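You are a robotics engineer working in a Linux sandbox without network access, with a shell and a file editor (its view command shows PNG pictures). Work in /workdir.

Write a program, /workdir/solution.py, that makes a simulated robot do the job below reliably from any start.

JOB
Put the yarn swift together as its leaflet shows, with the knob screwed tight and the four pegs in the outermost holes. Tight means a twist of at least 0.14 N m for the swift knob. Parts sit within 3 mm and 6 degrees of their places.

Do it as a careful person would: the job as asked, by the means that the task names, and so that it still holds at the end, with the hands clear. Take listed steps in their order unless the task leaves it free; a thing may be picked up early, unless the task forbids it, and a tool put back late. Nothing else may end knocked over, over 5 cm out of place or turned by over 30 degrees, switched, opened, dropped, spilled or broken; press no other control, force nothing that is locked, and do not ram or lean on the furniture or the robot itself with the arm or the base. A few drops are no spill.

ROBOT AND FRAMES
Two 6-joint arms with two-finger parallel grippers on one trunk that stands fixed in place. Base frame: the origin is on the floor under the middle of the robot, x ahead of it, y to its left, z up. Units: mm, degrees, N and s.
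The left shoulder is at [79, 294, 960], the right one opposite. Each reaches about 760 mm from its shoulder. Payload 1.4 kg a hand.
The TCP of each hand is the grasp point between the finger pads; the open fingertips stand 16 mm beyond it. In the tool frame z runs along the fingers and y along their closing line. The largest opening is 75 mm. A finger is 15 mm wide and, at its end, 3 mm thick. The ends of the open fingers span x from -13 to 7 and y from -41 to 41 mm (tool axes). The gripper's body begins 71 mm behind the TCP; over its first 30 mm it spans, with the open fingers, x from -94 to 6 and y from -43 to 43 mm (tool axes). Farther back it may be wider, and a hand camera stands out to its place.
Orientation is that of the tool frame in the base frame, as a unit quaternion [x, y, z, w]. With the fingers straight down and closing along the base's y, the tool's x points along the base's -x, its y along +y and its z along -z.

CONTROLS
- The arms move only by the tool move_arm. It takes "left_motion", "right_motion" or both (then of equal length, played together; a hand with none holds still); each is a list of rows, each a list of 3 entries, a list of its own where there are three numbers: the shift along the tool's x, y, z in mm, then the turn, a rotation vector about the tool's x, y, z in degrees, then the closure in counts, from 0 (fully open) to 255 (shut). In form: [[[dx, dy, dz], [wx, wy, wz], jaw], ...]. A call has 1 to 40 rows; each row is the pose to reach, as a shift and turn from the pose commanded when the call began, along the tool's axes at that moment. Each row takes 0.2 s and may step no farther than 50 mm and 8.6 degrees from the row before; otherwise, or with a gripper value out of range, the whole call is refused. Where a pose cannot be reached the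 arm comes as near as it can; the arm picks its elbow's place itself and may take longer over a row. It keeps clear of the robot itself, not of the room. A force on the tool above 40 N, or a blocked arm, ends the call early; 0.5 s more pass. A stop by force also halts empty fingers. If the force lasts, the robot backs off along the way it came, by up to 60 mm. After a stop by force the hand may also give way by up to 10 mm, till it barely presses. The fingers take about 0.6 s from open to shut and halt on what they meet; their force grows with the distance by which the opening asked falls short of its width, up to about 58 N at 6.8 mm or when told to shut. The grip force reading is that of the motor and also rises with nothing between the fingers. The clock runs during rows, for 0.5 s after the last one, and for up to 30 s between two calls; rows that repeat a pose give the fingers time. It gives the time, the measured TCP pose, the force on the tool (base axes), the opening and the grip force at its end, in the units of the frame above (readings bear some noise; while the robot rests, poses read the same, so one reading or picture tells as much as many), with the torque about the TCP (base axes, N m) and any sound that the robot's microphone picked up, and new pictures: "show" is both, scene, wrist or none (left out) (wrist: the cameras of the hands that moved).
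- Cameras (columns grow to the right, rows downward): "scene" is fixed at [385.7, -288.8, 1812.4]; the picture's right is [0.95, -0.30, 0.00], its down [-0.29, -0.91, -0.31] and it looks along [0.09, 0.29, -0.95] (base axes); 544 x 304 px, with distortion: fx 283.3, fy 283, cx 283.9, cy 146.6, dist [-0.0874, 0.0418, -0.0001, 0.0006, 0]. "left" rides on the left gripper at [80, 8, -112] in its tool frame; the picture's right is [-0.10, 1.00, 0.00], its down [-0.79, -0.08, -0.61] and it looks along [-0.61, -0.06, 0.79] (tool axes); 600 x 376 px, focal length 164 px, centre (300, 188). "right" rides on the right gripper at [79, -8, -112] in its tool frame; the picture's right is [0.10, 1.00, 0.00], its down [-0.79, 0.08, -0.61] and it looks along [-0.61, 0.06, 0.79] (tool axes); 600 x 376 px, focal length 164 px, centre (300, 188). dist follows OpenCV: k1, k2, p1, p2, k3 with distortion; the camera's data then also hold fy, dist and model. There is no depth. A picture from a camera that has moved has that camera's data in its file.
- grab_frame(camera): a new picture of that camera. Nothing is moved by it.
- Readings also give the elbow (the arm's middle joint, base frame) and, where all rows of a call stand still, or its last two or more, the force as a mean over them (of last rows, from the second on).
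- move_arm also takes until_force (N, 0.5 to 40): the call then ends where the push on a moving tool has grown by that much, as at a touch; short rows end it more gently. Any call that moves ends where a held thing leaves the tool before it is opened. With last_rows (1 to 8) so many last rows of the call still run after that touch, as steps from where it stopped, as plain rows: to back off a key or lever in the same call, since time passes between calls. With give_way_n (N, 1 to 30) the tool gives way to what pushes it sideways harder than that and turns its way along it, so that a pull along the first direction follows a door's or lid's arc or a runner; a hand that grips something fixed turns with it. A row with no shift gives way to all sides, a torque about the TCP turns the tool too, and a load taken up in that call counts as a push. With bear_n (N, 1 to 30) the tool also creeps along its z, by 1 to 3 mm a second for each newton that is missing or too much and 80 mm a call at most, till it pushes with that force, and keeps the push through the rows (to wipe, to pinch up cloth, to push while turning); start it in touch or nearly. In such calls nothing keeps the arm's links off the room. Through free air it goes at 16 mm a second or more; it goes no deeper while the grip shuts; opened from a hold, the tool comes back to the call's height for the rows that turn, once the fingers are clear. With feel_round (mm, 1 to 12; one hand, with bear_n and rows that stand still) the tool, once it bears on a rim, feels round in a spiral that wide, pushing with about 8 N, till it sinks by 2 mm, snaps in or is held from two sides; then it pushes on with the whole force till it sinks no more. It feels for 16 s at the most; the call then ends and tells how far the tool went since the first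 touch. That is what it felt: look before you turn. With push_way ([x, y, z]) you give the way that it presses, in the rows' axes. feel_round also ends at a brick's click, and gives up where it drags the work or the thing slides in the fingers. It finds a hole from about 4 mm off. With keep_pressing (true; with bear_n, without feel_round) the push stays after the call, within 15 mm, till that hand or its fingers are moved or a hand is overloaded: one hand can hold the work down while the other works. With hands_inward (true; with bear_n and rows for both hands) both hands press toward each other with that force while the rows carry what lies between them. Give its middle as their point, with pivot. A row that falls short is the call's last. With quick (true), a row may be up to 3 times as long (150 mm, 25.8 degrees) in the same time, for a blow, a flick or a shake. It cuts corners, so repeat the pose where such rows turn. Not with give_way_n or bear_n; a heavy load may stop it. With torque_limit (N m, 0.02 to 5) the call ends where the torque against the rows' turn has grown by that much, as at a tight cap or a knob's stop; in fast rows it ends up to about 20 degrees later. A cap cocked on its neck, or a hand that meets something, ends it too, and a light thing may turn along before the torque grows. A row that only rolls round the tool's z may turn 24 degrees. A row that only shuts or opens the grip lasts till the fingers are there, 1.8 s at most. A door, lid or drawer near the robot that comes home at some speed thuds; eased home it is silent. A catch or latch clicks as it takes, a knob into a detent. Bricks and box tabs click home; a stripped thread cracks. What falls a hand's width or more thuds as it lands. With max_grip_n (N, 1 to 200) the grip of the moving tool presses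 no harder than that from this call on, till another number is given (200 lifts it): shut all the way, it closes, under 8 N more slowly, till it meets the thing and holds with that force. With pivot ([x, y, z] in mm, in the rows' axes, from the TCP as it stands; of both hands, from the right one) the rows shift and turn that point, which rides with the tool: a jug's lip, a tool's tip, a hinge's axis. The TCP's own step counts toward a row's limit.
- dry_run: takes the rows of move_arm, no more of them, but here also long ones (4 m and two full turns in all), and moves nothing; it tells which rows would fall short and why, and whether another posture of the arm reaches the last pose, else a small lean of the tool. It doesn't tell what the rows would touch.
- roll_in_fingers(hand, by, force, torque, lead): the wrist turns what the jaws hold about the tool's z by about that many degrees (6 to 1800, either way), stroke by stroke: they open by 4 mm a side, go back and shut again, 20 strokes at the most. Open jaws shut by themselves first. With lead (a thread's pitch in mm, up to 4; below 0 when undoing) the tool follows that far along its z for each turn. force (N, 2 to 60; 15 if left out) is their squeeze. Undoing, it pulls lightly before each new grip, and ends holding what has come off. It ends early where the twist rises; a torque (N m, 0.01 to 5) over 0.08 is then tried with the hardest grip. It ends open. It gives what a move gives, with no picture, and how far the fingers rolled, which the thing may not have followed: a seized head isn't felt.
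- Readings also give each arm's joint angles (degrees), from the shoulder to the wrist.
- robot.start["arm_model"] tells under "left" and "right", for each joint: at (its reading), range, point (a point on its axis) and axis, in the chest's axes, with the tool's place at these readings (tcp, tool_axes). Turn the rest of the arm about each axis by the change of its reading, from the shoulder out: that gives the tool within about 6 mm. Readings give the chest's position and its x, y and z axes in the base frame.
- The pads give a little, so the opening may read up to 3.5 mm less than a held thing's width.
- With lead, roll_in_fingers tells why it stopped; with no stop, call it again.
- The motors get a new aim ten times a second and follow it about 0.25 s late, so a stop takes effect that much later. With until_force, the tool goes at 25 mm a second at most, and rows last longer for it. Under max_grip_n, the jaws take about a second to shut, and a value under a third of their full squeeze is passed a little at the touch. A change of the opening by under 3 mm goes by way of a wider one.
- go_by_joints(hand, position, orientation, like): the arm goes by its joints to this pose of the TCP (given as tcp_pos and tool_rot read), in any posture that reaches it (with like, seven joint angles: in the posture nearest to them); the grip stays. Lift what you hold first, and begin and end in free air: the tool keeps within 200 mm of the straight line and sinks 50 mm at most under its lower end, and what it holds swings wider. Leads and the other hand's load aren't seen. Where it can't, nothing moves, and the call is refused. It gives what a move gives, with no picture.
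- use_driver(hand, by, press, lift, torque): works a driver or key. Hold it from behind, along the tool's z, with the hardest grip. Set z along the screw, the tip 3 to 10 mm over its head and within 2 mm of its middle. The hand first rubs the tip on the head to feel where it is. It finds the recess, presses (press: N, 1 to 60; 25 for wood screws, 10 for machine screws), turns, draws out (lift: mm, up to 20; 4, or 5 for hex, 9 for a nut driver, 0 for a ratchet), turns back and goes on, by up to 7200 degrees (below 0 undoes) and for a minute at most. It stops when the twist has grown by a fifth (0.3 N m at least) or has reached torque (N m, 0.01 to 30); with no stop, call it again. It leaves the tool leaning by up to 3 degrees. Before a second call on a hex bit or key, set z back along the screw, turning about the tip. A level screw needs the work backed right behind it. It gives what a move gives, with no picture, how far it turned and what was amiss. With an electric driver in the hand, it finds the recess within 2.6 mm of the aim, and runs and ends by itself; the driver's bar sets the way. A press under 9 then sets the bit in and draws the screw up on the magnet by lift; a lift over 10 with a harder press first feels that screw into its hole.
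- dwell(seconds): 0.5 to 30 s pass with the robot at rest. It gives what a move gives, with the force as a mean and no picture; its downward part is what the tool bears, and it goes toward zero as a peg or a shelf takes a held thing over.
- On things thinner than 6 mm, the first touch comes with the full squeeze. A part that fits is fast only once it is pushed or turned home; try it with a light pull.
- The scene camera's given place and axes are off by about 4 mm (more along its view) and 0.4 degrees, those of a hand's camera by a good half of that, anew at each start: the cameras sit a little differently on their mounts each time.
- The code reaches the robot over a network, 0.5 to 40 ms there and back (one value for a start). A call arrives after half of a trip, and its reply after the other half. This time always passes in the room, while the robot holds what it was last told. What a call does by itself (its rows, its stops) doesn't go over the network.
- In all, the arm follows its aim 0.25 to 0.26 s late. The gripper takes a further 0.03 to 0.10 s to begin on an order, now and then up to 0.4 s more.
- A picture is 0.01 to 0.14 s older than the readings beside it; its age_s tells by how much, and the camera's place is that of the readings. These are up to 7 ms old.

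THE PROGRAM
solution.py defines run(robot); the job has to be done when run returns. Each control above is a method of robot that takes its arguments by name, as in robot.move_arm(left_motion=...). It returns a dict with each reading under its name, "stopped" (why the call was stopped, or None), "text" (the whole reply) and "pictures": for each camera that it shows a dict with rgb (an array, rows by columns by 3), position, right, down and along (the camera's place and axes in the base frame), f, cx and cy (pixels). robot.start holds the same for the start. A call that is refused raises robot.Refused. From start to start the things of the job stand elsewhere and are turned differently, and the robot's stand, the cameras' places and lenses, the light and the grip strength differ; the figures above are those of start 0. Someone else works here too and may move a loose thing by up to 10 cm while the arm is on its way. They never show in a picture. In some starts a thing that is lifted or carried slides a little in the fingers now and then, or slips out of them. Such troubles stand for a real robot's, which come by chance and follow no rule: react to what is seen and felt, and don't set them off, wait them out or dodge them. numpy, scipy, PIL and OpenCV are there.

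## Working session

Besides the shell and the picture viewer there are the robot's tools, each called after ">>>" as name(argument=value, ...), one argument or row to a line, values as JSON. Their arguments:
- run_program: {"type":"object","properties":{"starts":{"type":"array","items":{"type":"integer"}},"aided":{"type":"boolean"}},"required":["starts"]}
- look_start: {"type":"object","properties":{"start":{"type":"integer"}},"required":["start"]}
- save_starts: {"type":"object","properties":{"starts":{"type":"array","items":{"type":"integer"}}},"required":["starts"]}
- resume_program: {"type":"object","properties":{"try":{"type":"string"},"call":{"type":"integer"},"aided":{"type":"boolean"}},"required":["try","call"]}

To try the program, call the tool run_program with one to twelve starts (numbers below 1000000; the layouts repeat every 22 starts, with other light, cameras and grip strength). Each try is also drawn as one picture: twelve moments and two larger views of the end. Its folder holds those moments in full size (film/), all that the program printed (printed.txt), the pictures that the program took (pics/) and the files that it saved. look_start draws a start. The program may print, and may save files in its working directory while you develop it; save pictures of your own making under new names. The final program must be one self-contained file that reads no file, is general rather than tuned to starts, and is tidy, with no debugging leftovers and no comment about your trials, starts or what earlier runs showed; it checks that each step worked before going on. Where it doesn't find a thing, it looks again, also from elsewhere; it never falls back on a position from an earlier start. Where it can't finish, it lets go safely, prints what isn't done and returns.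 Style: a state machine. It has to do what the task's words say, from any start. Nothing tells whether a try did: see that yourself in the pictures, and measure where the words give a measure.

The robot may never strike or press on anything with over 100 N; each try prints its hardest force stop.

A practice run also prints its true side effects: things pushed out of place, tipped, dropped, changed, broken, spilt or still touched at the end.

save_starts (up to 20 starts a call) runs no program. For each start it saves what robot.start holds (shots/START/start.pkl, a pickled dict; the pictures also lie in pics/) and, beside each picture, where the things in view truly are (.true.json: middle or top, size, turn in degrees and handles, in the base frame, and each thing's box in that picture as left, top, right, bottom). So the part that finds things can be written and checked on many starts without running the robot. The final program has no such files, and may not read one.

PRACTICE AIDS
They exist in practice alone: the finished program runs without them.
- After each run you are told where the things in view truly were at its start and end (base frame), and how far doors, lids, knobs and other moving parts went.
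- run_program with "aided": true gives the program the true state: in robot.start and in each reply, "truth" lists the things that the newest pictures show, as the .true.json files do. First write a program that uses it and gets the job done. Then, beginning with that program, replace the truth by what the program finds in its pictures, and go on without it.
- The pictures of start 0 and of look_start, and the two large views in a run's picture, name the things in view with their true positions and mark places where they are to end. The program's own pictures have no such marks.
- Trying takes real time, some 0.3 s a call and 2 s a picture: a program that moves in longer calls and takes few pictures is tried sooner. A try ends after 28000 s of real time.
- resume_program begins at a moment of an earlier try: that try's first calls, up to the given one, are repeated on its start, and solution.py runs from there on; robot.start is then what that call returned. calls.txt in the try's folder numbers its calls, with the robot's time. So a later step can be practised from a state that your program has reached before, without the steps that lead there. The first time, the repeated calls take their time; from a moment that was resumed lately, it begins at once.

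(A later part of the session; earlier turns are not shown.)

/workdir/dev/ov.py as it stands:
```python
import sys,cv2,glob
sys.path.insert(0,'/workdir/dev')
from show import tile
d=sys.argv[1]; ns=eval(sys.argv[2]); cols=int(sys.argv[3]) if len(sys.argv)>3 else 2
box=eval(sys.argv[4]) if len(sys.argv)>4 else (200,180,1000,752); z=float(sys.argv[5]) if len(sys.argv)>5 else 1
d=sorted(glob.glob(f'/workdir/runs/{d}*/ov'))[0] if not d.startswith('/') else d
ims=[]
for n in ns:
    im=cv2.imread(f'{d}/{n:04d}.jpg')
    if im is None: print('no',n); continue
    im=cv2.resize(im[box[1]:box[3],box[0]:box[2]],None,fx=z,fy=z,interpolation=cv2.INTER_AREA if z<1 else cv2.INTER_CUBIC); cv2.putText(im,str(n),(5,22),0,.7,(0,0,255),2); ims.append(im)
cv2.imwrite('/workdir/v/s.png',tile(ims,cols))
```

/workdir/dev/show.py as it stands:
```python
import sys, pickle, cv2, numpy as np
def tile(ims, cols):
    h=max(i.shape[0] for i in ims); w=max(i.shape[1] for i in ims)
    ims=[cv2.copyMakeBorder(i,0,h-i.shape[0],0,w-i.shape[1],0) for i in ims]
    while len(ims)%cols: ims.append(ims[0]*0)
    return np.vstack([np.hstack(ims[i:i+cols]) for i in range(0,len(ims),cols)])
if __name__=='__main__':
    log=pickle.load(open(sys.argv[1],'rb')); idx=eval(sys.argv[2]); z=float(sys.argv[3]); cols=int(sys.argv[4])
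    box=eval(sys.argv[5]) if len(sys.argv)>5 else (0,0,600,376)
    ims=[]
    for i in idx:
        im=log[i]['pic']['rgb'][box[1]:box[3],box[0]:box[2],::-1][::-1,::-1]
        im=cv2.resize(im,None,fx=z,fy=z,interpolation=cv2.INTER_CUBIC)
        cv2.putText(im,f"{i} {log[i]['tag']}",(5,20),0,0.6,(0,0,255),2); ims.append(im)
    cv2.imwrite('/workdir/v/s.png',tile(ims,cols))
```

```bash
cd /workdir; cat src/30_vision.py; cat dev/xdrop.py; cat dev/mk; cat dev/full.py
```

```text
# --------------------------------------------------------------------------------------- vision

TINTS = np.array([[1 / 3, 1 / 3, 1 / 3], [1, 0, -1], [-.5, 1, -.5]], np.float32).T
SCATTER = np.vstack([np.zeros(6), np.random.default_rng(0).normal(size=(1500, 6))])


def tints(rgb):
    """Log brightness and two log colour ratios; their differences don't depend on the light."""
    return np.log(np.maximum(rgb, 0) + 6) @ TINTS


def sample(image, uv):
    return cv2.remap(image, uv.astype(np.float32), None, cv2.INTER_CUBIC, borderMode=cv2.BORDER_REPLICATE)


def select(edges, which):
    return {key: value[which] for key, value in edges.items()}


class View:
    """One picture, taken from the pose of a node."""

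    def __init__(self, picture, node):
        self.node, self.f, self.centre = node, picture['f'], np.array([picture['cx'] - .5, picture['cy'] - .5])
        rgb = picture['rgb']
        if picture.get('dist') is not None:
            lens, plain = (np.array([[self.f, 0, self.centre[0]], [0, f, self.centre[1]], [0, 0, 1]])
                           for f in (picture.get('fy', self.f), self.f))
            rgb = cv2.undistort(rgb, lens, np.array(picture['dist'], float), None, plain)
        self.rgb = rgb.astype(np.float32)
        self.soft = cv2.GaussianBlur(self.rgb, (0, 0), .7)
        self.slopes, self.hidden = {}, np.ones(rgb.shape[:2], np.uint8)
        self.hidden[3:-3, 3:-3] = 0

    def project(self, points):
        seen = apply(inv(self.node.world()), points)
        return seen[..., :2] / np.maximum(seen[..., 2:], 1.) * self.f + self.centre, seen

    def pixels(self, uv):
        rows, columns = self.hidden.shape
        return (uv[..., 1] + .5).clip(0, rows - 1).astype(int), (uv[..., 0] + .5).clip(0, columns - 1).astype(int)

    def shows(self, uv, hulls=()):
        """Whether these pixels are neither left out nor behind one of the hulls."""
        hidden = self.hidden.copy()
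        for points in hulls:
            self.hide(points, hidden)
        return hidden[self.pixels(uv)] == 0

    def hide(self, points, mask=None):
        """Leave out what lies behind the convex hull of these points."""
        uv, seen = self.project(points)
        if (seen[:, 2] > 1).any():
            hull = cv2.convexHull(np.round(uv[seen[:, 2] > 1].clip(-9000, 9000)).astype(np.int32))
            cv2.polylines(cv2.fillConvexPoly(self.hidden if mask is None else mask, hull, 1), [hull], True, 1, 3)

    def cast(self, things, uv):
        """For each pixel: how far the nearest thing is, its material and whether that faces up."""
        camera = self.node.world()
        rays = unit(np.c_[(uv - self.centre) / self.f, np.ones(len(uv))] @ camera[:3, :3].T)
        depth, material, top = np.full(len(uv), np.inf), np.zeros(len(uv), int), np.ones(len(uv), bool)
        for thing in things:
            into = inv(thing.world())
            d, m, t = thing.shape.cast(apply(into, camera[:3, 3]), rays @ into[:3, :3].T)
            hit = d < depth
            depth[hit], material[hit], top[hit] = d[hit], m[hit], t[hit]
        return depth, material, top

    def facing(self, points, tangents):
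        """Pixels of edge points, the normals there and the length that each stands for."""
        uv, seen = self.project(points)
        along = (self.project(points + tangents * .01)[0] - uv) * 100
        return uv, unit(along[:, ::-1] * (-1, 1)), norm(along, axis=1) * (seen[:, 2] > 25)

    def edges(self, things, of=None):
        """The edges that the picture should show, with the change of tint expected across each."""
        eye, parts = self.node.world()[:3, 3], []
        for index, thing in enumerate(things):
            if of is None or thing in of:
                T = thing.world()
                points, tangents = thing.shape.outline(apply(inv(T), eye))
                parts.append((apply(T, points), tangents @ T[:3, :3].T, np.full(len(points), index)))
        points, tangents, owner = (np.concatenate(column) for column in zip(*parts))
        uv, normal, span = self.facing(points, tangents)
        e = dict(point=points, uv=uv, normal=normal, owner=owner, weight=np.minimum(span / 4, 1))
        e = select(e, (span > 0) & self.shows(uv))
        e = select(e, self.cast(things, e['uv'])[0] > norm(e['point'] - eye, axis=1) - 1.)
        beside = e['uv'] + np.multiply.outer([-.8, .8, -2.2, 2.2], e['normal'])
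        material, top = (a.reshape(4, -1) for a in self.cast(things, beside.reshape(-1, 2))[1:])
        tint = np.log(COLOURS[material] * np.where(top | (material == HOLE), 1, .75)[..., None]) @ TINTS
        e['expect'] = (tint[1] - tint[0]) * ~np.isin(material[:2], (UNKNOWN, STEEL)).any(0)[:, None]
        alone = ((material[:2] == material[2:]) & (top[:2] == top[2:])).all(0)
        e['weight'] *= np.where(alone, 1, .25) * np.where(material[0] != material[1], 1, .25 * (top[0] != top[1]))
        return select(e, e['weight'] > 0)

    def measure(self, e, reach):
        """Offsets and scores of the three likeliest edges within reach of each expected one."""
        steps = np.arange(-reach - 2, reach + 2.01, .5)
        uv = e['uv'][:, None] + steps[:, None] * e['normal'][:, None]
        along = e['normal'][:, None, ::-1] * (-1, 1)
        profile = sum(sample(self.soft, uv + k * along) for k in (-1, 0, 1)) / 3
        slope = norm(profile[:, 2:] - profile[:, :-2], axis=2)
        before, here, after = slope[:, 2:-4], slope[:, 3:-3], slope[:, 4:-2]
        tint = tints(profile)
        change = tint[:, 8:] - tint[:, :-8]
        size, wanted = norm(change, axis=2), norm(e['expect'], axis=1)[:, None]
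        alike = np.einsum('nsk,nk->ns', unit(change), unit(e['expect']))
        score = np.where(wanted > 0, np.clip(2 * alike - .6, 0, 1) * np.minimum(size / np.maximum(.6 * wanted, .15), 1),
                         np.minimum(2 * size, .6))
        score *= (here >= before) * (here > after) * np.clip((here - 2) / 6, 0, 1)
        score *= self.shows(uv[:, 2:-6]) * self.shows(uv[:, 6:-2])
        score *= np.sqrt(here / (cv2.dilate(here, np.ones((1, 11))) + 1e-6))
        offset = steps[4:-4] + np.clip(.25 * (before - after) / np.minimum(before - 2 * here + after, -1e-6), -.5, .5)
        best = np.argsort(-score, axis=1)[:, :3]
        return np.take_along_axis(offset, best, 1), np.take_along_axis(score, best, 1)

    def agreement(self, e, points, blur):
        """How much of the edges e the picture bears out at each of several sets of points."""
        if blur not in self.slopes:
            tint = cv2.GaussianBlur(tints(self.rgb), (0, 0), blur)
            self.slopes[blur] = np.dstack([cv2.Sobel(tint, -1, 1, 0), cv2.Sobel(tint, -1, 0, 1)]) * blur * .47
            self.slopes[blur][self.hidden > 0] = 0
        probe = unit(e['expect']) / np.maximum(norm(e['expect'], axis=1), .3)[:, None]
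        probe = np.hstack([probe * e['normal'][:, :1], probe * e['normal'][:, 1:]])
        found = np.einsum('knc,nc->kn', self.slopes[blur][self.pixels(self.project(points)[0])], probe)
        return np.tanh(found) @ e['weight']


def align(views, things, node):
    """Search the node's uncertainty coarsely for the pose that suits the pictures best."""
    carries_camera = node in views[0].node.lineage()
    moved = [thing for thing in things if (node in thing.lineage()) != carries_camera]
    spread, unspread = root(node.cov), np.linalg.pinv(node.cov, 1e-9)
    for scale, blur in ((1.3, 3.), (.5, 2.), (.2, 1.3)):
        edges = [view.edges(things, moved) for view in views]
        edges = [select(e, e['weight'] * norm(e['expect'], axis=1) > .05) for e in edges]
        count = sum(len(e['uv']) for e in edges)
        if count < 6:
            return
        edges = [select(e, slice(None, None, 1 + count // 300)) for e in edges]
        fixes = node.fix + scale * SCATTER @ spread.T
        now = node.world()
        motions = now @ inv(twist(node.fix)) @ twist(fixes) @ inv(now)
        score = sum(view.agreement(e, apply(inv(motions) if carries_camera else motions, e['point']), blur)
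                    for view, e in zip(views, edges) if len(e['uv'])) / sum(e['weight'].sum() for e in edges)
        node.fix = fixes[np.argmax(score - .003 * ((fixes @ unspread) * fixes).sum(1))]


class Fit:
    """The corrections of all uncertain nodes, or only of some, that lay the things' edges on those seen."""

    def __init__(self, views, things, reaches=(5, 3, 2), *only):
        self.views, self.things, self.only = views, things, only or None
        lineages = (item.lineage() for item in things + [view.node for view in views])
        self.nodes = [node for node in only or dict.fromkeys(itertools.chain(*lineages)) if node.cov.any()]
        self.roots = [root(node.cov) for node in self.nodes]
        self.x = np.concatenate([np.linalg.pinv(r, 1e-5) @ node.fix for r, node in zip(self.roots, self.nodes)])
        self.information = np.eye(len(self.x))
        self.seen, self.matched = np.zeros((2, len(things)))
        for reach in reaches:
            self.improve(reach)
        for node in self.nodes:
            node.fix = np.zeros(6)

    def rates(self, view, e):
        """How far each edge moves across itself in the picture, for each unknown."""
        seen = view.project(e['point'])[1]
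        pull = np.c_[e['normal'], -(e['normal'] * seen[:, :2]).sum(1) / seen[:, 2]] * view.f / seen[:, 2:]
        pull = pull @ view.node.world()[:3, :3].T
        columns = []
        for node, spread in zip(self.nodes, self.roots):
            T, rides = node.world(), np.array([node in thing.lineage() for thing in self.things], float)
            sign = rides[e['owner']] - (node in view.node.lineage())
            moment = np.radians(np.cross(e['point'] - T[:3, 3], pull))
            columns.append(np.c_[pull @ T[:3, :3], moment @ T[:3, :3]] @ spread * sign[:, None])
        return np.hstack(columns)

    def improve(self, reach):
        """One round of robust least squares on the edges found within `reach` pixels."""
        found = [(view, view.edges(self.things, self.only)) for view in self.views]
        found = [(self.rates(view, e), *view.measure(e, reach), e['weight'], e['owner'])
                 for view, e in found if len(e['uv'])]
        if not found:
            return
        rates, offsets, scores, weight, owner = (np.concatenate(column) for column in zip(*found))
        step, rows = np.zeros(len(self.x)), np.arange(len(rates))
        for width in np.geomspace(reach * .8, max(.5, reach * .2), 7):
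            trust = scores / (1 + ((offsets - (rates @ step)[:, None]) / width) ** 2) ** 2
            chosen = rows, trust.argmax(1)
            gain = trust[chosen] * weight / max(width, .7) ** 2
            self.information = rates.T @ (rates * gain[:, None]) + np.eye(len(step))
            step = np.linalg.solve(self.information, rates.T @ (gain * offsets[chosen]) - self.x)
        self.x += step
        for node, spread, x in zip(self.nodes, self.roots, self.x.reshape(-1, 6)):
            node.fix = spread @ x
        good = (abs(offsets[chosen] - rates @ step) < 1) & (scores[chosen] > .25)
        self.seen, self.matched = (np.bincount(owner, w, len(self.things)) for w in (weight, weight * good))

    def shown(self, *things):
        """How much edge of these things the pictures should show, in pieces of four pixels."""
        return sum(self.seen[self.things.index(thing)] for thing in things)

    def match(self, *things):
        """The share of that edge which was found."""
        return sum(self.matched[self.things.index(thing)] for thing in things) / (self.shown(*things) + 1e-6)

    def corrected(self, node):
        i = self.nodes.index(node)
        return node.T @ twist(self.roots[i] @ self.x[6 * i:6 * i + 6])

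    def keep(self):
        """Take the corrections over, with the uncertainty that is left."""
        cov = inv(self.information)
        for i, (node, spread) in enumerate(zip(self.nodes, self.roots)):
            node.T = self.corrected(node)
            node.cov = spread @ cov[6 * i:6 * i + 6, 6 * i:6 * i + 6] @ spread.T


# deliberate drops at the top of the first lift, to practise the recovery
DROPPED = set()
def _drop_kinds():
    s = start_number()
    return {'foot', 'lower', 'upper'} | ({'washer'} if s % 3 == 0 else {'spacer'} if s % 3 == 1 else set())
_send1 = Hand.send
def _send2(self, commands, jaws, **k):
    fr = sys._getframe(2)
    if self.load and fr.f_code.co_name == 'travel' and self.load.kind in _drop_kinds() - DROPPED:
        DROPPED.add(self.load.kind)
        z = self.kinematics.forward(np.array(commands))[:, 2, 3] - self.origin[2, 3]
        i = int(np.argmax(z > min(95, z.max() - 4))) + 2
        w = jaw_for(self.width + 12)
        log(f'{self.robot.n:4d} DROP {self.load.kind} from {z[:i][-1]:.0f} at', self.load.world()[:3, 3].round(0))
        try: _send(self, list(commands[:i + 1]), ([255] * (i - 1) + [w] * 2)[:len(commands[:i + 1])])
        except Stopped: pass
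        self.grip(0); self.adrift = True
        raise Stopped('injected drop')
    _send(self, commands, jaws, **k); self.robot.tt = self.robot.last['t']
    fr = sys._getframe(1)
    while fr.f_code.co_name in ('follow', 'trace', 'line', 'grip', 'rise'): fr = fr.f_back
    snd = [l for l in self.robot.last['text'].split('\n') if not l.startswith(('left', 'right', 'chest', 't:')) and l.strip()]
    if snd: log(f'{self.robot.n:4d}   {fr.f_code.co_name} TEXT', str(snd)[:200])
    if fr.f_code.co_name == 'tighten' and 'push' not in k and self.width < 40: log(f'{self.robot.n:4d}   twist {self.torque[2]} F{self.force}')
Hand.send = _send2
#!/bin/bash
cd /workdir; cat src/*.py "$@" > solution.py
import builtins, traceback
_LOG = open('log.txt', 'w')
def log(*a): builtins.print(*a, file=_LOG); _LOG.flush()
def say(*a): builtins.print(*a); log(*a)
def _true(self, part, c):
    ts = [t for t in self.robot.last.get('truth') or [] if t['name'].split()[-1] == part.kind or t['name'] == 'swift arm' and part.kind == ('upper' if t['tilt'] > 90 else 'lower')]
    if not ts: return ''
    t = min(ts, key=lambda t: norm(t['centre'] - c)); return f" TRUE d{(c - t['centre']).round(1)} y{t['yaw']:.0f} t{t['tilt']}"
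LOOK = Bench.look
def _look(self, hand, part=None, *a, **kw):
    f = LOOK(self, hand, part, *a, **kw); fr = sys._getframe(1); part = part or hand.load
    if fr.f_code.co_name == 'sight': fr = fr.f_back
    o = f"{self.robot.n:4d} {hand.side[0]} {fr.f_code.co_name:9s} " + ('FAIL' if f is None else f'{f.match(*f.things):.2f}') + f" {hand.T[:3,3].round(0)} F{hand.force.round(0)} w{hand.width}"
    if part is not None and f is not None and part in f.things:
        W = part.world(); c = apply(W, Z * part.shape.height / 2)
        o += f" {part.kind} {f.match(part):.2f}/{f.shown(part):.0f} {c.round(1)} y{bearing(W[:3,0]):.1f} t{lean(W):.1f}" + _true(self, part, c)
    if hand.load and fr.f_code.co_name != 'pick' and self.holder: o += f" miss{untwist(inv(self.holder.world()) @ hand.load.world() @ inv(self.place)).round(1)[3:]}{(apply(inv(self.holder.world()), hand.load.world()[:3,3]) - self.place[:3,3]).round(1)}"
    log(o); return f
Bench.look = _look
def desc(p):
    if p is None: return 'NONE'
    G=p.grasp; return f"{p.part.kind} {p.hand.side[0]} c{p.cost:4.1f} off{G[0,3]:4.0f} z{G[2,3]:.0f} pitch{np.degrees(np.arcsin(-G[2,0])):3.0f} roll{np.degrees(np.arcsin(G[2,1])):3.0f} seat{p.seat:2d}"
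def _t(self): return self.robot.last.get('t') or self.robot.__dict__.get('tt', 0)
def _state(name):
    old = getattr(Job, name)
    def state(self):
        if name in ('choose', 'insert', 'recover'):
            v, t = self.view, self.trouble; self.view = None
            self.trouble = None; self.saved = (name, str(t), getattr(t, 'part', None)); save_state(self, f'state_{self.robot.n}.pkl'); self.view, self.trouble = v, t
        if name != 'choose': log(f'== {self.robot.n} t{_t(self)} {name} {self.step}')
        try: return old(self)
        except Exception as e:
            if not isinstance(e, Trouble): say('!!!! ' + traceback.format_exc()[-900:])
            say(f'!! {self.robot.n} {self.step}/{name}: {str(e)[:150]}', [f.name for f in traceback.extract_tb(e.__traceback__)[2:5]]); raise
        finally:
            if name == 'begin' and 'board' in self.things: log(report(self, start_number()))
    setattr(Job, name, state)
for _n in 'begin choose fetch bring_in_reach insert verify screw_down inspect recover withdraw give_up'.split(): _state(_n)
def _note(cls, name, f):
    old = getattr(cls, name)
    def m(self, *a, **k):
        r = old(self, *a, **k); log(f'{self.robot.n:4d}   {name}', f(self, r, *a)); return r
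    setattr(cls, name, m)
_note(Job, 'planned', lambda s, r: desc(s.plan))
_note(Worker, 'wiggle', lambda s, r, h, seat, *a: f'{s.miss(h, seat)[:3].round(1)} F{h.force}')
_note(Worker, 'feel', lambda s, r, h, seat, *a: f'{s.miss(h, seat)[:3].round(1)} F{h.force}')
_note(Worker, 'stroke', lambda s, r, *a: r) if 0 else 0
_note(Worker, 'turn_arms', lambda s, r, a: f"{a:.0f} skew {s.skew():.1f}")
_note(Finder, 'find', lambda s, r, n, *a: f"{n} {r} " + (f"{s.things[n].T[:3,3].round(0)} y{bearing(s.things[n].T[:3,0]):.0f} t{lean(s.things[n].T):.0f}" if r else ''))
_send = Hand.send
def send(self, *a, **k):
    _send(self, *a, **k); self.robot.tt = self.robot.last['t']; fr = sys._getframe(1)
    while fr.f_code.co_name in ('follow', 'trace', 'line', 'grip', 'rise'): fr = fr.f_back
    snd = [l for l in self.robot.last['text'].split('\n') if not l.startswith(('left', 'right', 'chest', 't:')) and l.strip()]
    if snd: log(f'{self.robot.n:4d}   {fr.f_code.co_name} TEXT', str(snd)[:200])
    if fr.f_code.co_name == 'tighten' and 'push' not in k and self.width < 40: log(f'{self.robot.n:4d}   twist {self.torque[2]} F{self.force}')
Hand.send = send
def report(b, s):
    th = things_from_truth(s); B = b.things['board'].T; W = th['board'].T @ inv(B)
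    o = f'board {(B[:2,3]-th["board"].T[:2,3]).round(0)} {bearing(B[:3,0])+90:.1f} '
    for n in BARS + DISCS:
        if n not in b.things: o += f'| {n} NONE '; continue
        if n not in th: o += f'| {n} ?? '; continue
        c = lambda T: apply(T, Z * min(SHAPES[n].height, 22) / 2)
        d = c(W @ b.things[n].world()) - c(th[n].world())
        if norm(d) > 2.5: o += f'| {n} {d.round(0)} '
        if lean(b.things[n].T) > 2: o += f'({n} {lean(b.things[n].T):.0f}) '
    return o
RESUME = None
_note(Worker, 'pull', lambda s, r, p: r)
def run(robot):
    if RESUME:
        path = RESUME[start_number()]
        n = int(path.split('_')[-1].split('.')[0]); robot = Rec(robot, n); b = load_state('/workdir/runs/' + path, robot)
        b.__dict__.setdefault('moves', collections.Counter())
        name, text, part = b.saved; b.trouble = Lost(part) if part else Trouble(text); b.begin = getattr(b, name)
    else:
        robot = Rec(robot); b = Job(robot)
    OVERLAY[0] = (robot, 'ov'); t = time.time()
    b.run(); say('END', b.left_to_do(), dict(b.failures), f'real {time.time() - t:.0f} cpu {time.process_time():.0f}')
_note(Worker, 'let_down', lambda s, r, h, seat, g: f'{g} {s.miss(h, seat)[:3].round(1)} F{h.force}')
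```

```bash
cd /workdir; awk '$1+0>=200 || $1=="==" || $1=="!!"' runs/050_start76/log.txt | sed -n 1,200p | cut -c1-210 | tail -n +20 | head -120
```

```text
== 156 t247.3 fetch lower
== 167 t263.1 insert lower
!! 169 lower/insert: the right arm stopped: stopped in row 8 (right hand): the held thing left the tool; the commanded pose is now the measured one ['thread', 'approach', 'travel']
== 169 t267.3 recover lower
== 181 t284.2 fetch lower
== 191 t299.0 insert lower
 200 r hover     0.82 [ 470. -103.  852.] F[1. 0. 0.] w29.7 lower 0.72/64 [476.3 -79.4 843.2] y-105.4 t0.5 miss[-0.5  0.1 -0.2][-0.6 -1.5 43.2]
 202 r hover     0.80 [ 472. -103.  852.] F[-0.  0.  0.] w29.7 lower 0.72/62 [478.  -78.9 843.3] y-105.3 t0.2 miss[-0.1  0.1 -0. ][ 0.1  0.1 43.3]
 204   let_down 30.5 [ 0.1  0.5 31.2] F[ 0.2  0.1 -1.1]
 205 r sink      0.79 [ 472. -103.  840.] F[ 0.  0. -1.] w29.7 lower 0.72/63 [478.1 -79.1 831. ] y-105.4 t0.0 miss[ 0.   0.  -0.2][ 0.4  0.2 31. ]
 206   let_down -3 [-4.   1.6 31.1] F[-0.7  0.   2.9]
 207 r sink      0.73 [ 474. -100.  840.] F[-1.  0.  3.] w29.7 lower 0.67/61 [480.5 -76.1 831.2] y-104.9 t1.3 miss[ 1.3 -0.1  0.1][ 0.4  3.2 31.2]
 208   wiggle [ 5.5 -3.4 20.8] F[-0.7 -0.1 -1.2]
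 211   let_down -3 [ 1.8 -1.8  0.4] F[-2.2 -1.4  2.9]
 212 r sink      0.78 [ 470. -102.  810.] F[-2. -1.  3.] w29.7 lower 0.64/60 [475.9 -78.6 800.8] y-105.0 t0.8 miss[-0.8  0.1  0.3][-0.6 -0.8  0.8]
== 213 t332.7 verify lower
 214 r verify    0.81 [475. -98. 812.] F[-0.  0.  1.] w41.8 lower 0.74/71 [476.1 -79.4 800.6] y-104.9 t0.1
== 215 t334.2 fetch upper
 215   planned upper r c 9.3 off  39 z25 pitch 38 roll-15 seat 1
== 215 t334.2 bring_in_reach upper
 215   planned NONE
 215   planned NONE
 218 r pull      0.89 [ 678. -111.  811.] F[0. 0. 2.] w0.0 upper 0.95/71 [ 653.1 -109.6  758. ] y-89.9 t0.0
 220 r pull      0.72 [ 677. -112.  789.] F[-0.  1.  2.] w0.0 upper 0.70/85 [ 653.1 -109.6  758. ] y-89.9 t0.0
 222 r pull      0.77 [ 677. -111.  769.] F[-0. -1.  1.] w0.0 upper 0.67/76 [ 653.2 -109.4  758. ] y-89.9 t0.0
 224 r pull      0.76 [ 676. -112.  765.] F[1. 0. 0.] w0.0 upper 0.63/72 [ 653.3 -109.4  758. ] y-89.9 t0.0
 226 r pull      0.96 [ 660. -112.  767.] F[8. 1. 1.] w0.0 upper 0.94/73 [ 638.5 -109.5  758. ] y-91.1 t0.0
 228 r pull      0.87 [ 643. -112.  768.] F[4. 1. 2.] w0.0 upper 0.93/73 [ 622.9 -108.6  758. ] y-91.4 t0.0
 230 r pull      0.88 [ 623. -111.  770.] F[5. 0. 1.] w0.0 upper 0.94/74 [ 604.5 -107.8  758. ] y-91.3 t0.0
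 232 r pull      0.86 [ 604. -111.  772.] F[6. 1. 2.] w0.0 upper 0.95/75 [ 587.6 -107.5  758. ] y-91.7 t0.0
 234 r pull      0.82 [ 599. -109.  788.] F[-1. -1. -1.] w0.0 upper 0.95/86 [ 587.  -107.7  758. ] y-91.7 t0.0
 234   pull True
== 234 t364.0 fetch upper
 234   planned upper r c 2.5 off -29 z20 pitch 40 roll -3 seat 1
 237 r pick      0.84 [588. -79. 816.] F[-6. -1.  1.] w46.1 upper 0.93/80 [ 586.8 -107.7  758. ] y-91.8 t0.0
 239 r pick      0.81 [587. -79. 794.] F[0. 0. 1.] w46.1 upper 0.93/76 [ 586.8 -107.7  758. ] y-91.8 t0.0
 241 r pick      0.74 [589. -80. 772.] F[0. 0. 1.] w46.1 upper 0.90/67 [ 586.8 -107.7  758. ] y-91.8 t0.0
 243 r pick      0.78 [587. -80. 767.] F[ 1. -0.  1.] w46.1 upper 0.93/61 [ 586.9 -107.6  758. ] y-91.8 t0.0
 246 r pick      0.76 [588. -80. 767.] F[-3. -2.  1.] w29.9 upper 0.91/51 [ 586.8 -106.7  758. ] y-91.8 t0.0
== 246 t384.6 insert upper
 247 DROP upper from 111 at [ 586. -107.  769.]
!! 249 upper/insert: injected drop ['thread', 'approach', 'travel']
== 249 t390.9 recover upper
 254 r overlook  0.82 [ 417. -346.  970.] F[ 4. -0.  1.] w75.1
 256 r overlook  0.69 [ 437. -246.  947.] F[ 0. -1.  0.] w75.1
 258 r overlook  0.93 [ 417. -346.  969.] F[-4.  1. -2.] w75.1
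 260 r overlook  0.93 [ 437. -246.  947.] F[ 3. -1.  0.] w75.1
 261   find upper True [ 631. -110.  749.] y-91 t0
== 261 t407.3 fetch upper
 261   planned upper r c 5.0 off  39 z23 pitch 39 roll -9 seat 1
 263 r pick      0.81 [ 632. -149.  815.] F[0. 0. 1.] w46.1 upper 0.87/94 [ 630.6 -111.   758. ] y-91.5 t0.0
 265 r pick      0.81 [ 628. -149.  793.] F[-0.  0.  1.] w46.1 upper 0.86/88 [ 630.6 -110.8  758. ] y-91.4 t0.0
 267 r pick      0.77 [ 627. -150.  771.] F[-1. -0.  1.] w46.1 upper 0.85/76 [ 630.6 -111.   758. ] y-91.4 t0.0
 269 r pick      0.74 [ 627. -150.  772.] F[-6. -0.  2.] w29.7 upper 0.82/65 [ 629.  -109.   759.2] y-91.4 t0.5
== 269 t420.6 insert upper
 272 r hover     0.93 [435. -67. 867.] F[ 0.  1. -0.] w29.7 upper 0.73/55 [474.6 -77.5 853.7] y166.4 t4.7 miss[-0.8 -4.7  1.3][-0.1 -2.1 53.5]
 274 r hover     0.92 [436. -67. 854.] F[ 2.  2. -2.] w29.7 upper 0.69/54 [475.8 -77.7 841.3] y165.2 t0.4 miss[-0.7 -0.2  0.2][-1.1 -0.9 41.1]
 276 r hover     0.90 [436. -70. 848.] F[ 1.  2. -2.] w29.7 upper 0.69/54 [476.3 -80.3 835.5] y164.9 t0.4 miss[-0.4  0.3 -0.2][ 1.   0.4 35.3]
 278   let_down 21.5 [-0.7 -0.7 23.1] F[ 0.2 -0.6 -0.2]
 279 r sink      0.91 [437. -69. 836.] F[ 0. -1. -0.] w29.7 upper 0.73/57 [477.6 -79.3 823.6] y165.1 t1.1 miss[ 0.4  0.3 -0. ][-0.1  1.5 23.4]
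 280   let_down 22 [-1.3 -0.1 21.3] F[-2.3 -2.7 -1.9]
 281 r sink      0.92 [437. -69. 833.] F[-2. -3. -2.] w29.7 upper 0.76/57 [477.3 -79.5 821.4] y165.1 t1.0 miss[0.3 0.  0.1][ 0.2  1.5 21.2]
 282 r hover     0.91 [437. -69. 833.] F[-2. -3. -2.] w29.7 upper 0.77/57 [477.4 -79.5 821.5] y165.1 t1.0 miss[0.3 0.  0.1][ 0.3  1.5 21.2]
 284 r hover     0.91 [438. -68. 833.] F[-1. -2. -1.] w29.7 upper 0.77/57 [477.7 -79.  820.7] y165.1 t1.0 miss[ 0.2 -0.1  0.1][-0.3  1.7 20.5]
 287   let_down -3 [-1.6 -1.9  8.3] F[-2.7 -1.6  4.8]
 288 r sink      0.87 [438. -67. 820.] F[-3. -2.  5.] w29.7 upper 0.75/63 [478.4 -78.3 809.3] y164.8 t2.0 miss[ 1.1  0.6 -2.2][-0.9  2.2  9.1]
 289   wiggle [-0.8 -0.4  9. ] F[-1.8 -1.2  0.9]
 290   let_down -3 [-1.7 -0.3  9.2] F[-2.8 -0.3  3.5]
 291 r sink      0.93 [437. -69. 821.] F[-3. -0.  4.] w29.7 upper 0.75/62 [477.7 -78.2 809.2] y166.9 t1.5 miss[ 0.7  0.4 -0. ][-1.   2.3  8.9]
 292   wiggle [-0.2 -0.1  8.9] F[-2.9 -2.5  0.6]
 293   let_down -3 [-1.5 -0.3  8.9] F[-3.7 -2.4  2.5]
 294 r sink      0.91 [436. -69. 821.] F[-4. -2.  2.] w29.7 upper 0.78/61 [476.8 -78.6 809.1] y166.8 t1.5 miss[ 0.7  0.1 -0. ][-0.9  3.2  8.9]
 295   let_down 22 [-1.8  0.5 21. ] F[ 0.4  0.7 -4.3]
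 296 r sink      0.91 [434. -70. 833.] F[ 0.  1. -4.] w29.7 upper 0.74/59 [474.7 -79.4 820.5] y166.9 t0.8 miss[0.1 0.3 0.9][ 0.3  1.5 20.2]
 297 r hover     0.91 [434. -70. 833.] F[ 0.  1. -4.] w29.7 upper 0.74/58 [474.7 -79.4 820.5] y166.9 t0.8 miss[0.1 0.2 0.7][ 0.3  1.6 20.2]
 299 r hover     0.91 [434. -69. 833.] F[-1. -3. -1.] w29.7 upper 0.75/58 [474.9 -79.1 821.2] y166.3 t1.2 miss[0.5 0.5 0. ][-0.1  1.8 20.9]
 301   let_down -3 [-1.6 -1.5 17.2] F[-2.  -1.5  3.4]
 302 r sink      0.91 [435. -68. 830.] F[-2. -2.  3.] w29.7 upper 0.74/59 [475.6 -77.9 817.9] y166.0 t1.4 miss[ 0.6  0.4 -0.6][-1.1  2.2 17.6]
 303   wiggle [0.3 1.5 9.6] F[-1.7 -2.1 -1.2]
 304   let_down -3 [-0.9 -0.6  9. ] F[-1.1 -0.5  3.1]
 305 r sink      0.90 [434. -69. 821.] F[-1. -0.  3.] w29.7 upper 0.75/61 [474.5 -78.5 809.5] y166.5 t1.7 miss[ 0.9 -0.1 -1. ][-0.4  2.7  9.2]
 306   wiggle [0.1 0.9 8.6] F[-2.9 -2.   2.4]
 307   let_down -3 [-0.4  0.4  8.6] F[-3.3 -1.3  2.8]
 308 r sink      0.91 [431. -69. 821.] F[-3. -1.  3.] w29.7 upper 0.72/62 [472.  -78.4 809.1] y167.5 t1.1 miss[0.3 0.1 0.1][-0.7  3.   8.8]
 309   let_down 22 [-1.1  0.2 19.8] F[ 1.  -0.7 -3.1]
 310 r sink      0.92 [429. -70. 832.] F[ 1. -1. -3.] w29.7 upper 0.77/60 [469.8 -78.9 819.6] y167.5 t0.7 miss[-0.1 -0.1  0.7][ 0.4  1.5 19.3]
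 311 r hover     0.92 [429. -70. 832.] F[ 1. -1. -3.] w29.7 upper 0.74/59 [469.8 -78.8 819.7] y167.5 t0.7 miss[-0.  -0.1  0.6][ 0.4  1.5 19.4]
 313 r hover     0.91 [429. -69. 833.] F[-0. -2. -2.] w29.7 upper 0.75/58 [469.8 -78.6 821. ] y166.5 t0.8 miss[ 0.1  0.1 -0.3][ 0.1  1.5 20.7]
 316   let_down -3 [-1.3 -2.   8.6] F[-0.4  0.   4.2]
 317 r sink      0.88 [430. -68. 821.] F[-0.  0.  4.] w29.7 upper 0.76/62 [470.4 -77.9 809.2] y166.8 t1.4 miss[ 0.8  0.3 -1.2][-0.6  2.1  8.9]
 318   wiggle [-1.3  0.7  8.8] F[-2.7 -3.   0.5]
 319   let_down -3 [-2.   0.2  8.7] F[-0.9 -0.5  3.9]
 320 r sink      0.90 [429. -69. 821.] F[-1. -0.  4.] w29.7 upper 0.72/61 [469.7 -77.8 809.2] y168.1 t1.4 miss[ 0.6  0.2 -0.6][-0.7  2.3  8.8]
 321   wiggle [-1.   0.7  8.8] F[-3.2 -1.6  2.4]
 322   let_down -3 [-1.8 -0.1  8.8] F[-4.  -3.8  2.9]
 323 r sink      0.89 [428. -70. 821.] F[-4. -4.  3.] w29.7 upper 0.73/62 [469.2 -78.  809. ] y168.7 t1.3 miss[0.6 0.7 0. ][-0.6  3.1  8.7]
 324   let_down 22 [-1.5  0.4 20.2] F[ 1.6 -0.8 -4.3]
 325 r sink      0.89 [426. -71. 832.] F[ 2. -1. -4.] w29.7 upper 0.69/58 [467.2 -78.8 819.8] y168.7 t1.1 miss[0.4 0.3 1.6][ 0.6  1.5 19.5]
 326 r hover     0.91 [426. -71. 832.] F[ 2. -1. -4.] w29.7 upper 0.71/57 [467.2 -78.8 819.7] y168.7 t1.0 miss[0.4 0.  1. ][ 0.6  1.6 19.4]
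 328 r hover     0.92 [426. -69. 833.] F[-0. -2. -1.] w29.7 upper 0.76/57 [467.1 -78.1 820.9] y167.9 t1.0 miss[0.3 0.4 0. ][-0.   1.5 20.6]
 330   let_down -3 [-2.7 -0.5 17.1] F[-1.6 -0.6  5.3]
 331 r sink      0.90 [427. -69. 830.] F[-2. -1.  5.] w29.7 upper 0.74/57 [468.1 -77.5 818.2] y167.7 t1.8 miss[ 1.1  0.3 -0.6][-0.8  2.5 17.9]
 332   wiggle [ 1.5  0.4 10.1] F[-0.9 -1.7 -1.9]
 333   let_down -3 [-0.9 -1.   8.7] F[-2.  -0.2  4.8]
 334 r sink      0.90 [426. -69. 821.] F[-2. -0.  5.] w29.7 upper 0.73/62 [467.1 -77.8 809.1] y168.5 t1.1 miss[ 0.4  0.2 -0. ][-0.5  3.1  8.8]
 335   wiggle [-0.6  0.2  8.9] F[-2.8 -0.1  2.2]
 336   let_down -3 [-1.7  0.   9.2] F[-3.7 -2.6  2.3]
 337 r sink      0.90 [425. -70. 821.] F[-4. -3.  2.] w29.7 upper 0.76/62 [465.5 -78.1 809.2] y168.4 t1.6 miss[ 0.7 -0.1  0.7][-0.6  3.1  8.9]
!! 337 upper/insert: the upper does not go down the bolt ['thread']
== 337 t535.0 recover upper
== 338 t536.9 verify upper
 339 r verify    0.91 [427. -68. 817.] F[-2. -1.  1.] w41.8 upper 0.80/61 [463.  -78.7 808.5] y168.1 t0.1
!! 340 upper/verify: the upper does not sit right []
== 340 t539.7 recover upper
== 340 t539.7 fetch upper
 340   planned upper r c 1.6 off  37 z21 pitch 20 roll -3 seat 1
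 342 r pick      0.93 [426. -71. 861.] F[-1.  0. -1.] w45.7 upper 0.79/91 [463.4 -78.8 808.7] y168.1 t0.7
 344 r pick      0.94 [428. -71. 844.] F[-0.  1.  0.] w45.7 upper 0.78/83 [463.3 -78.9 808.8] y168.1 t0.5
 346 r pick      0.93 [428. -72. 821.] F[1. 0. 1.] w45.7 upper 0.72/77 [463.3 -78.8 808.8] y168.1 t0.4
 348 r pick      0.93 [428. -71. 821.] F[-0. -0.  2.] w29.7 upper 0.71/67 [463.4 -78.8 808.9] y168.3 t0.3
```

```bash
cd /workdir; ls runs/050_start76 | head -30; ls runs/050_start76/film runs/050_start76/ov | head -40; tail -30 runs/050_start76/printed.txt | cut -c1-400
```

```text
calls.txt
film
film.png
log.txt
ov
pics
printed.txt
replies.pkl
solution.py
state_104.pkl
state_12.pkl
state_131.pkl
state_141.pkl
state_144.pkl
state_156.pkl
state_167.pkl
state_169.pkl
state_181.pkl
state_191.pkl
state_20.pkl
state_215.pkl
state_23.pkl
state_246.pkl
state_249.pkl
state_261.pkl
state_269.pkl
state_337.pkl
state_340.pkl
state_348.pkl
state_35.pkl
runs/050_start76/film:
00_0s.png
01_44s.png
02_82s.png
03_127s.png
04_183s.png
05_248s.png
06_301s.png
07_408s.png
08_571s.png
09_714s.png
10_843s.png
11_967s.png

runs/050_start76/ov:
0001.jpg
0003.jpg
0005.jpg
0007.jpg
0010.jpg
0012.jpg
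0014.jpg
0016.jpg
0018.jpg
0020.jpg
0028.jpg
0030.jpg
0032.jpg
0034.jpg
0035.jpg
0037.jpg
0039.jpg
0041.jpg
0043.jpg
0047.jpg
0049.jpg
0051.jpg
0053.jpg
0056.jpg
0062.jpg
!! 23 foot/insert: injected drop ['thread', 'approach', 'travel']
!! 84 spacer/insert: injected drop ['thread', 'approach', 'travel']
!! 144 lower/insert: injected drop ['thread', 'approach', 'travel']
  STOP 169 t: 267.3
left_tcp_pos: [280.1, 322.2, 972.4]
left_tool_rot: [-0.014, 0.996, -0.01, 0.086]
left_wrist_force: [0.1, -0.3, 0.2]
left_torque: [-0.01, 0.01, 0.02]
left_width: 75.1
left_grip_force: 0.1
left_joint angles: [-6.4, -10.5, 0.0, 114.9, 66.0, 87.9, -4.7]
left_elbow: [31.9, 297.0, 1220.0]
right_t
!! 169 lower/insert: the right arm stopped: stopped in row 8 (right hand): the held thing left the tool; the commanded pose is now the measured one ['thread', 'approach', 'travel']
!! 249 upper/insert: injected drop ['thread', 'approach', 'travel']
!! 337 upper/insert: the upper does not go down the bolt ['thread']
!! 340 upper/verify: the upper does not sit right []
!! 395 upper/insert: the upper does not go down the bolt ['thread']
!! 398 upper/verify: the upper does not sit right []
!! 459 upper/insert: the upper does not go down the bolt ['thread']
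!! 462 upper/verify: the upper does not sit right []
!! 520 upper/insert: the upper does not go down the bolt ['thread']
!! 523 upper/verify: the upper does not sit right []
!! 581 upper/insert: the upper does not go down the bolt ['thread']
Not done: upper, washer, knob, tightening, peg1, peg2, peg3, peg4, inspection; the upper does not go down the bolt.
END ['upper', 'washer', 'knob', 'tightening', 'peg1', 'peg2', 'peg3', 'peg4', 'inspection'] {'foot': 1, 'spacer': 1, 'lower': 2, 'upper': 10} real 2188 cpu 129
```

```bash
cd /workdir; python dev/ov.py 050_start76 "[263,272,288,339]" 2 "(200,100,1000,600)" 1
```

```text
(no output)
```

View /workdir/v/s.png

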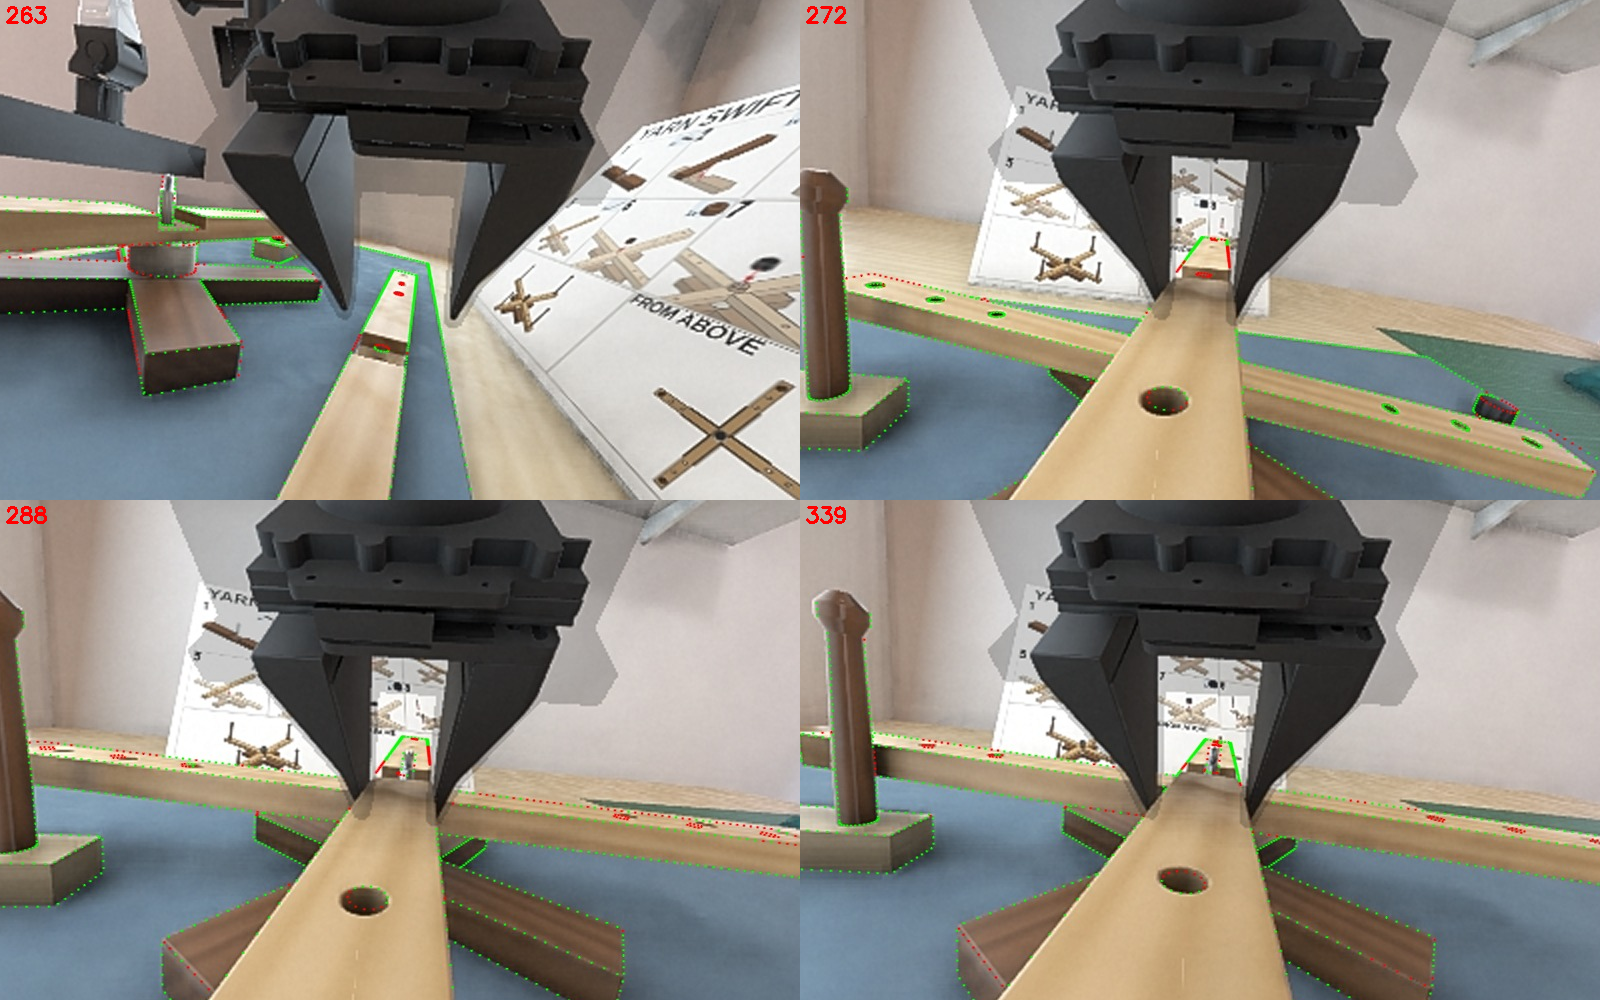

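```bash
cd /workdir; python dev/ov.py 050_start76 "[237,246,254,256]" 2 "(100,50,1100,700)" 0.8
```

```text
(no output)
```

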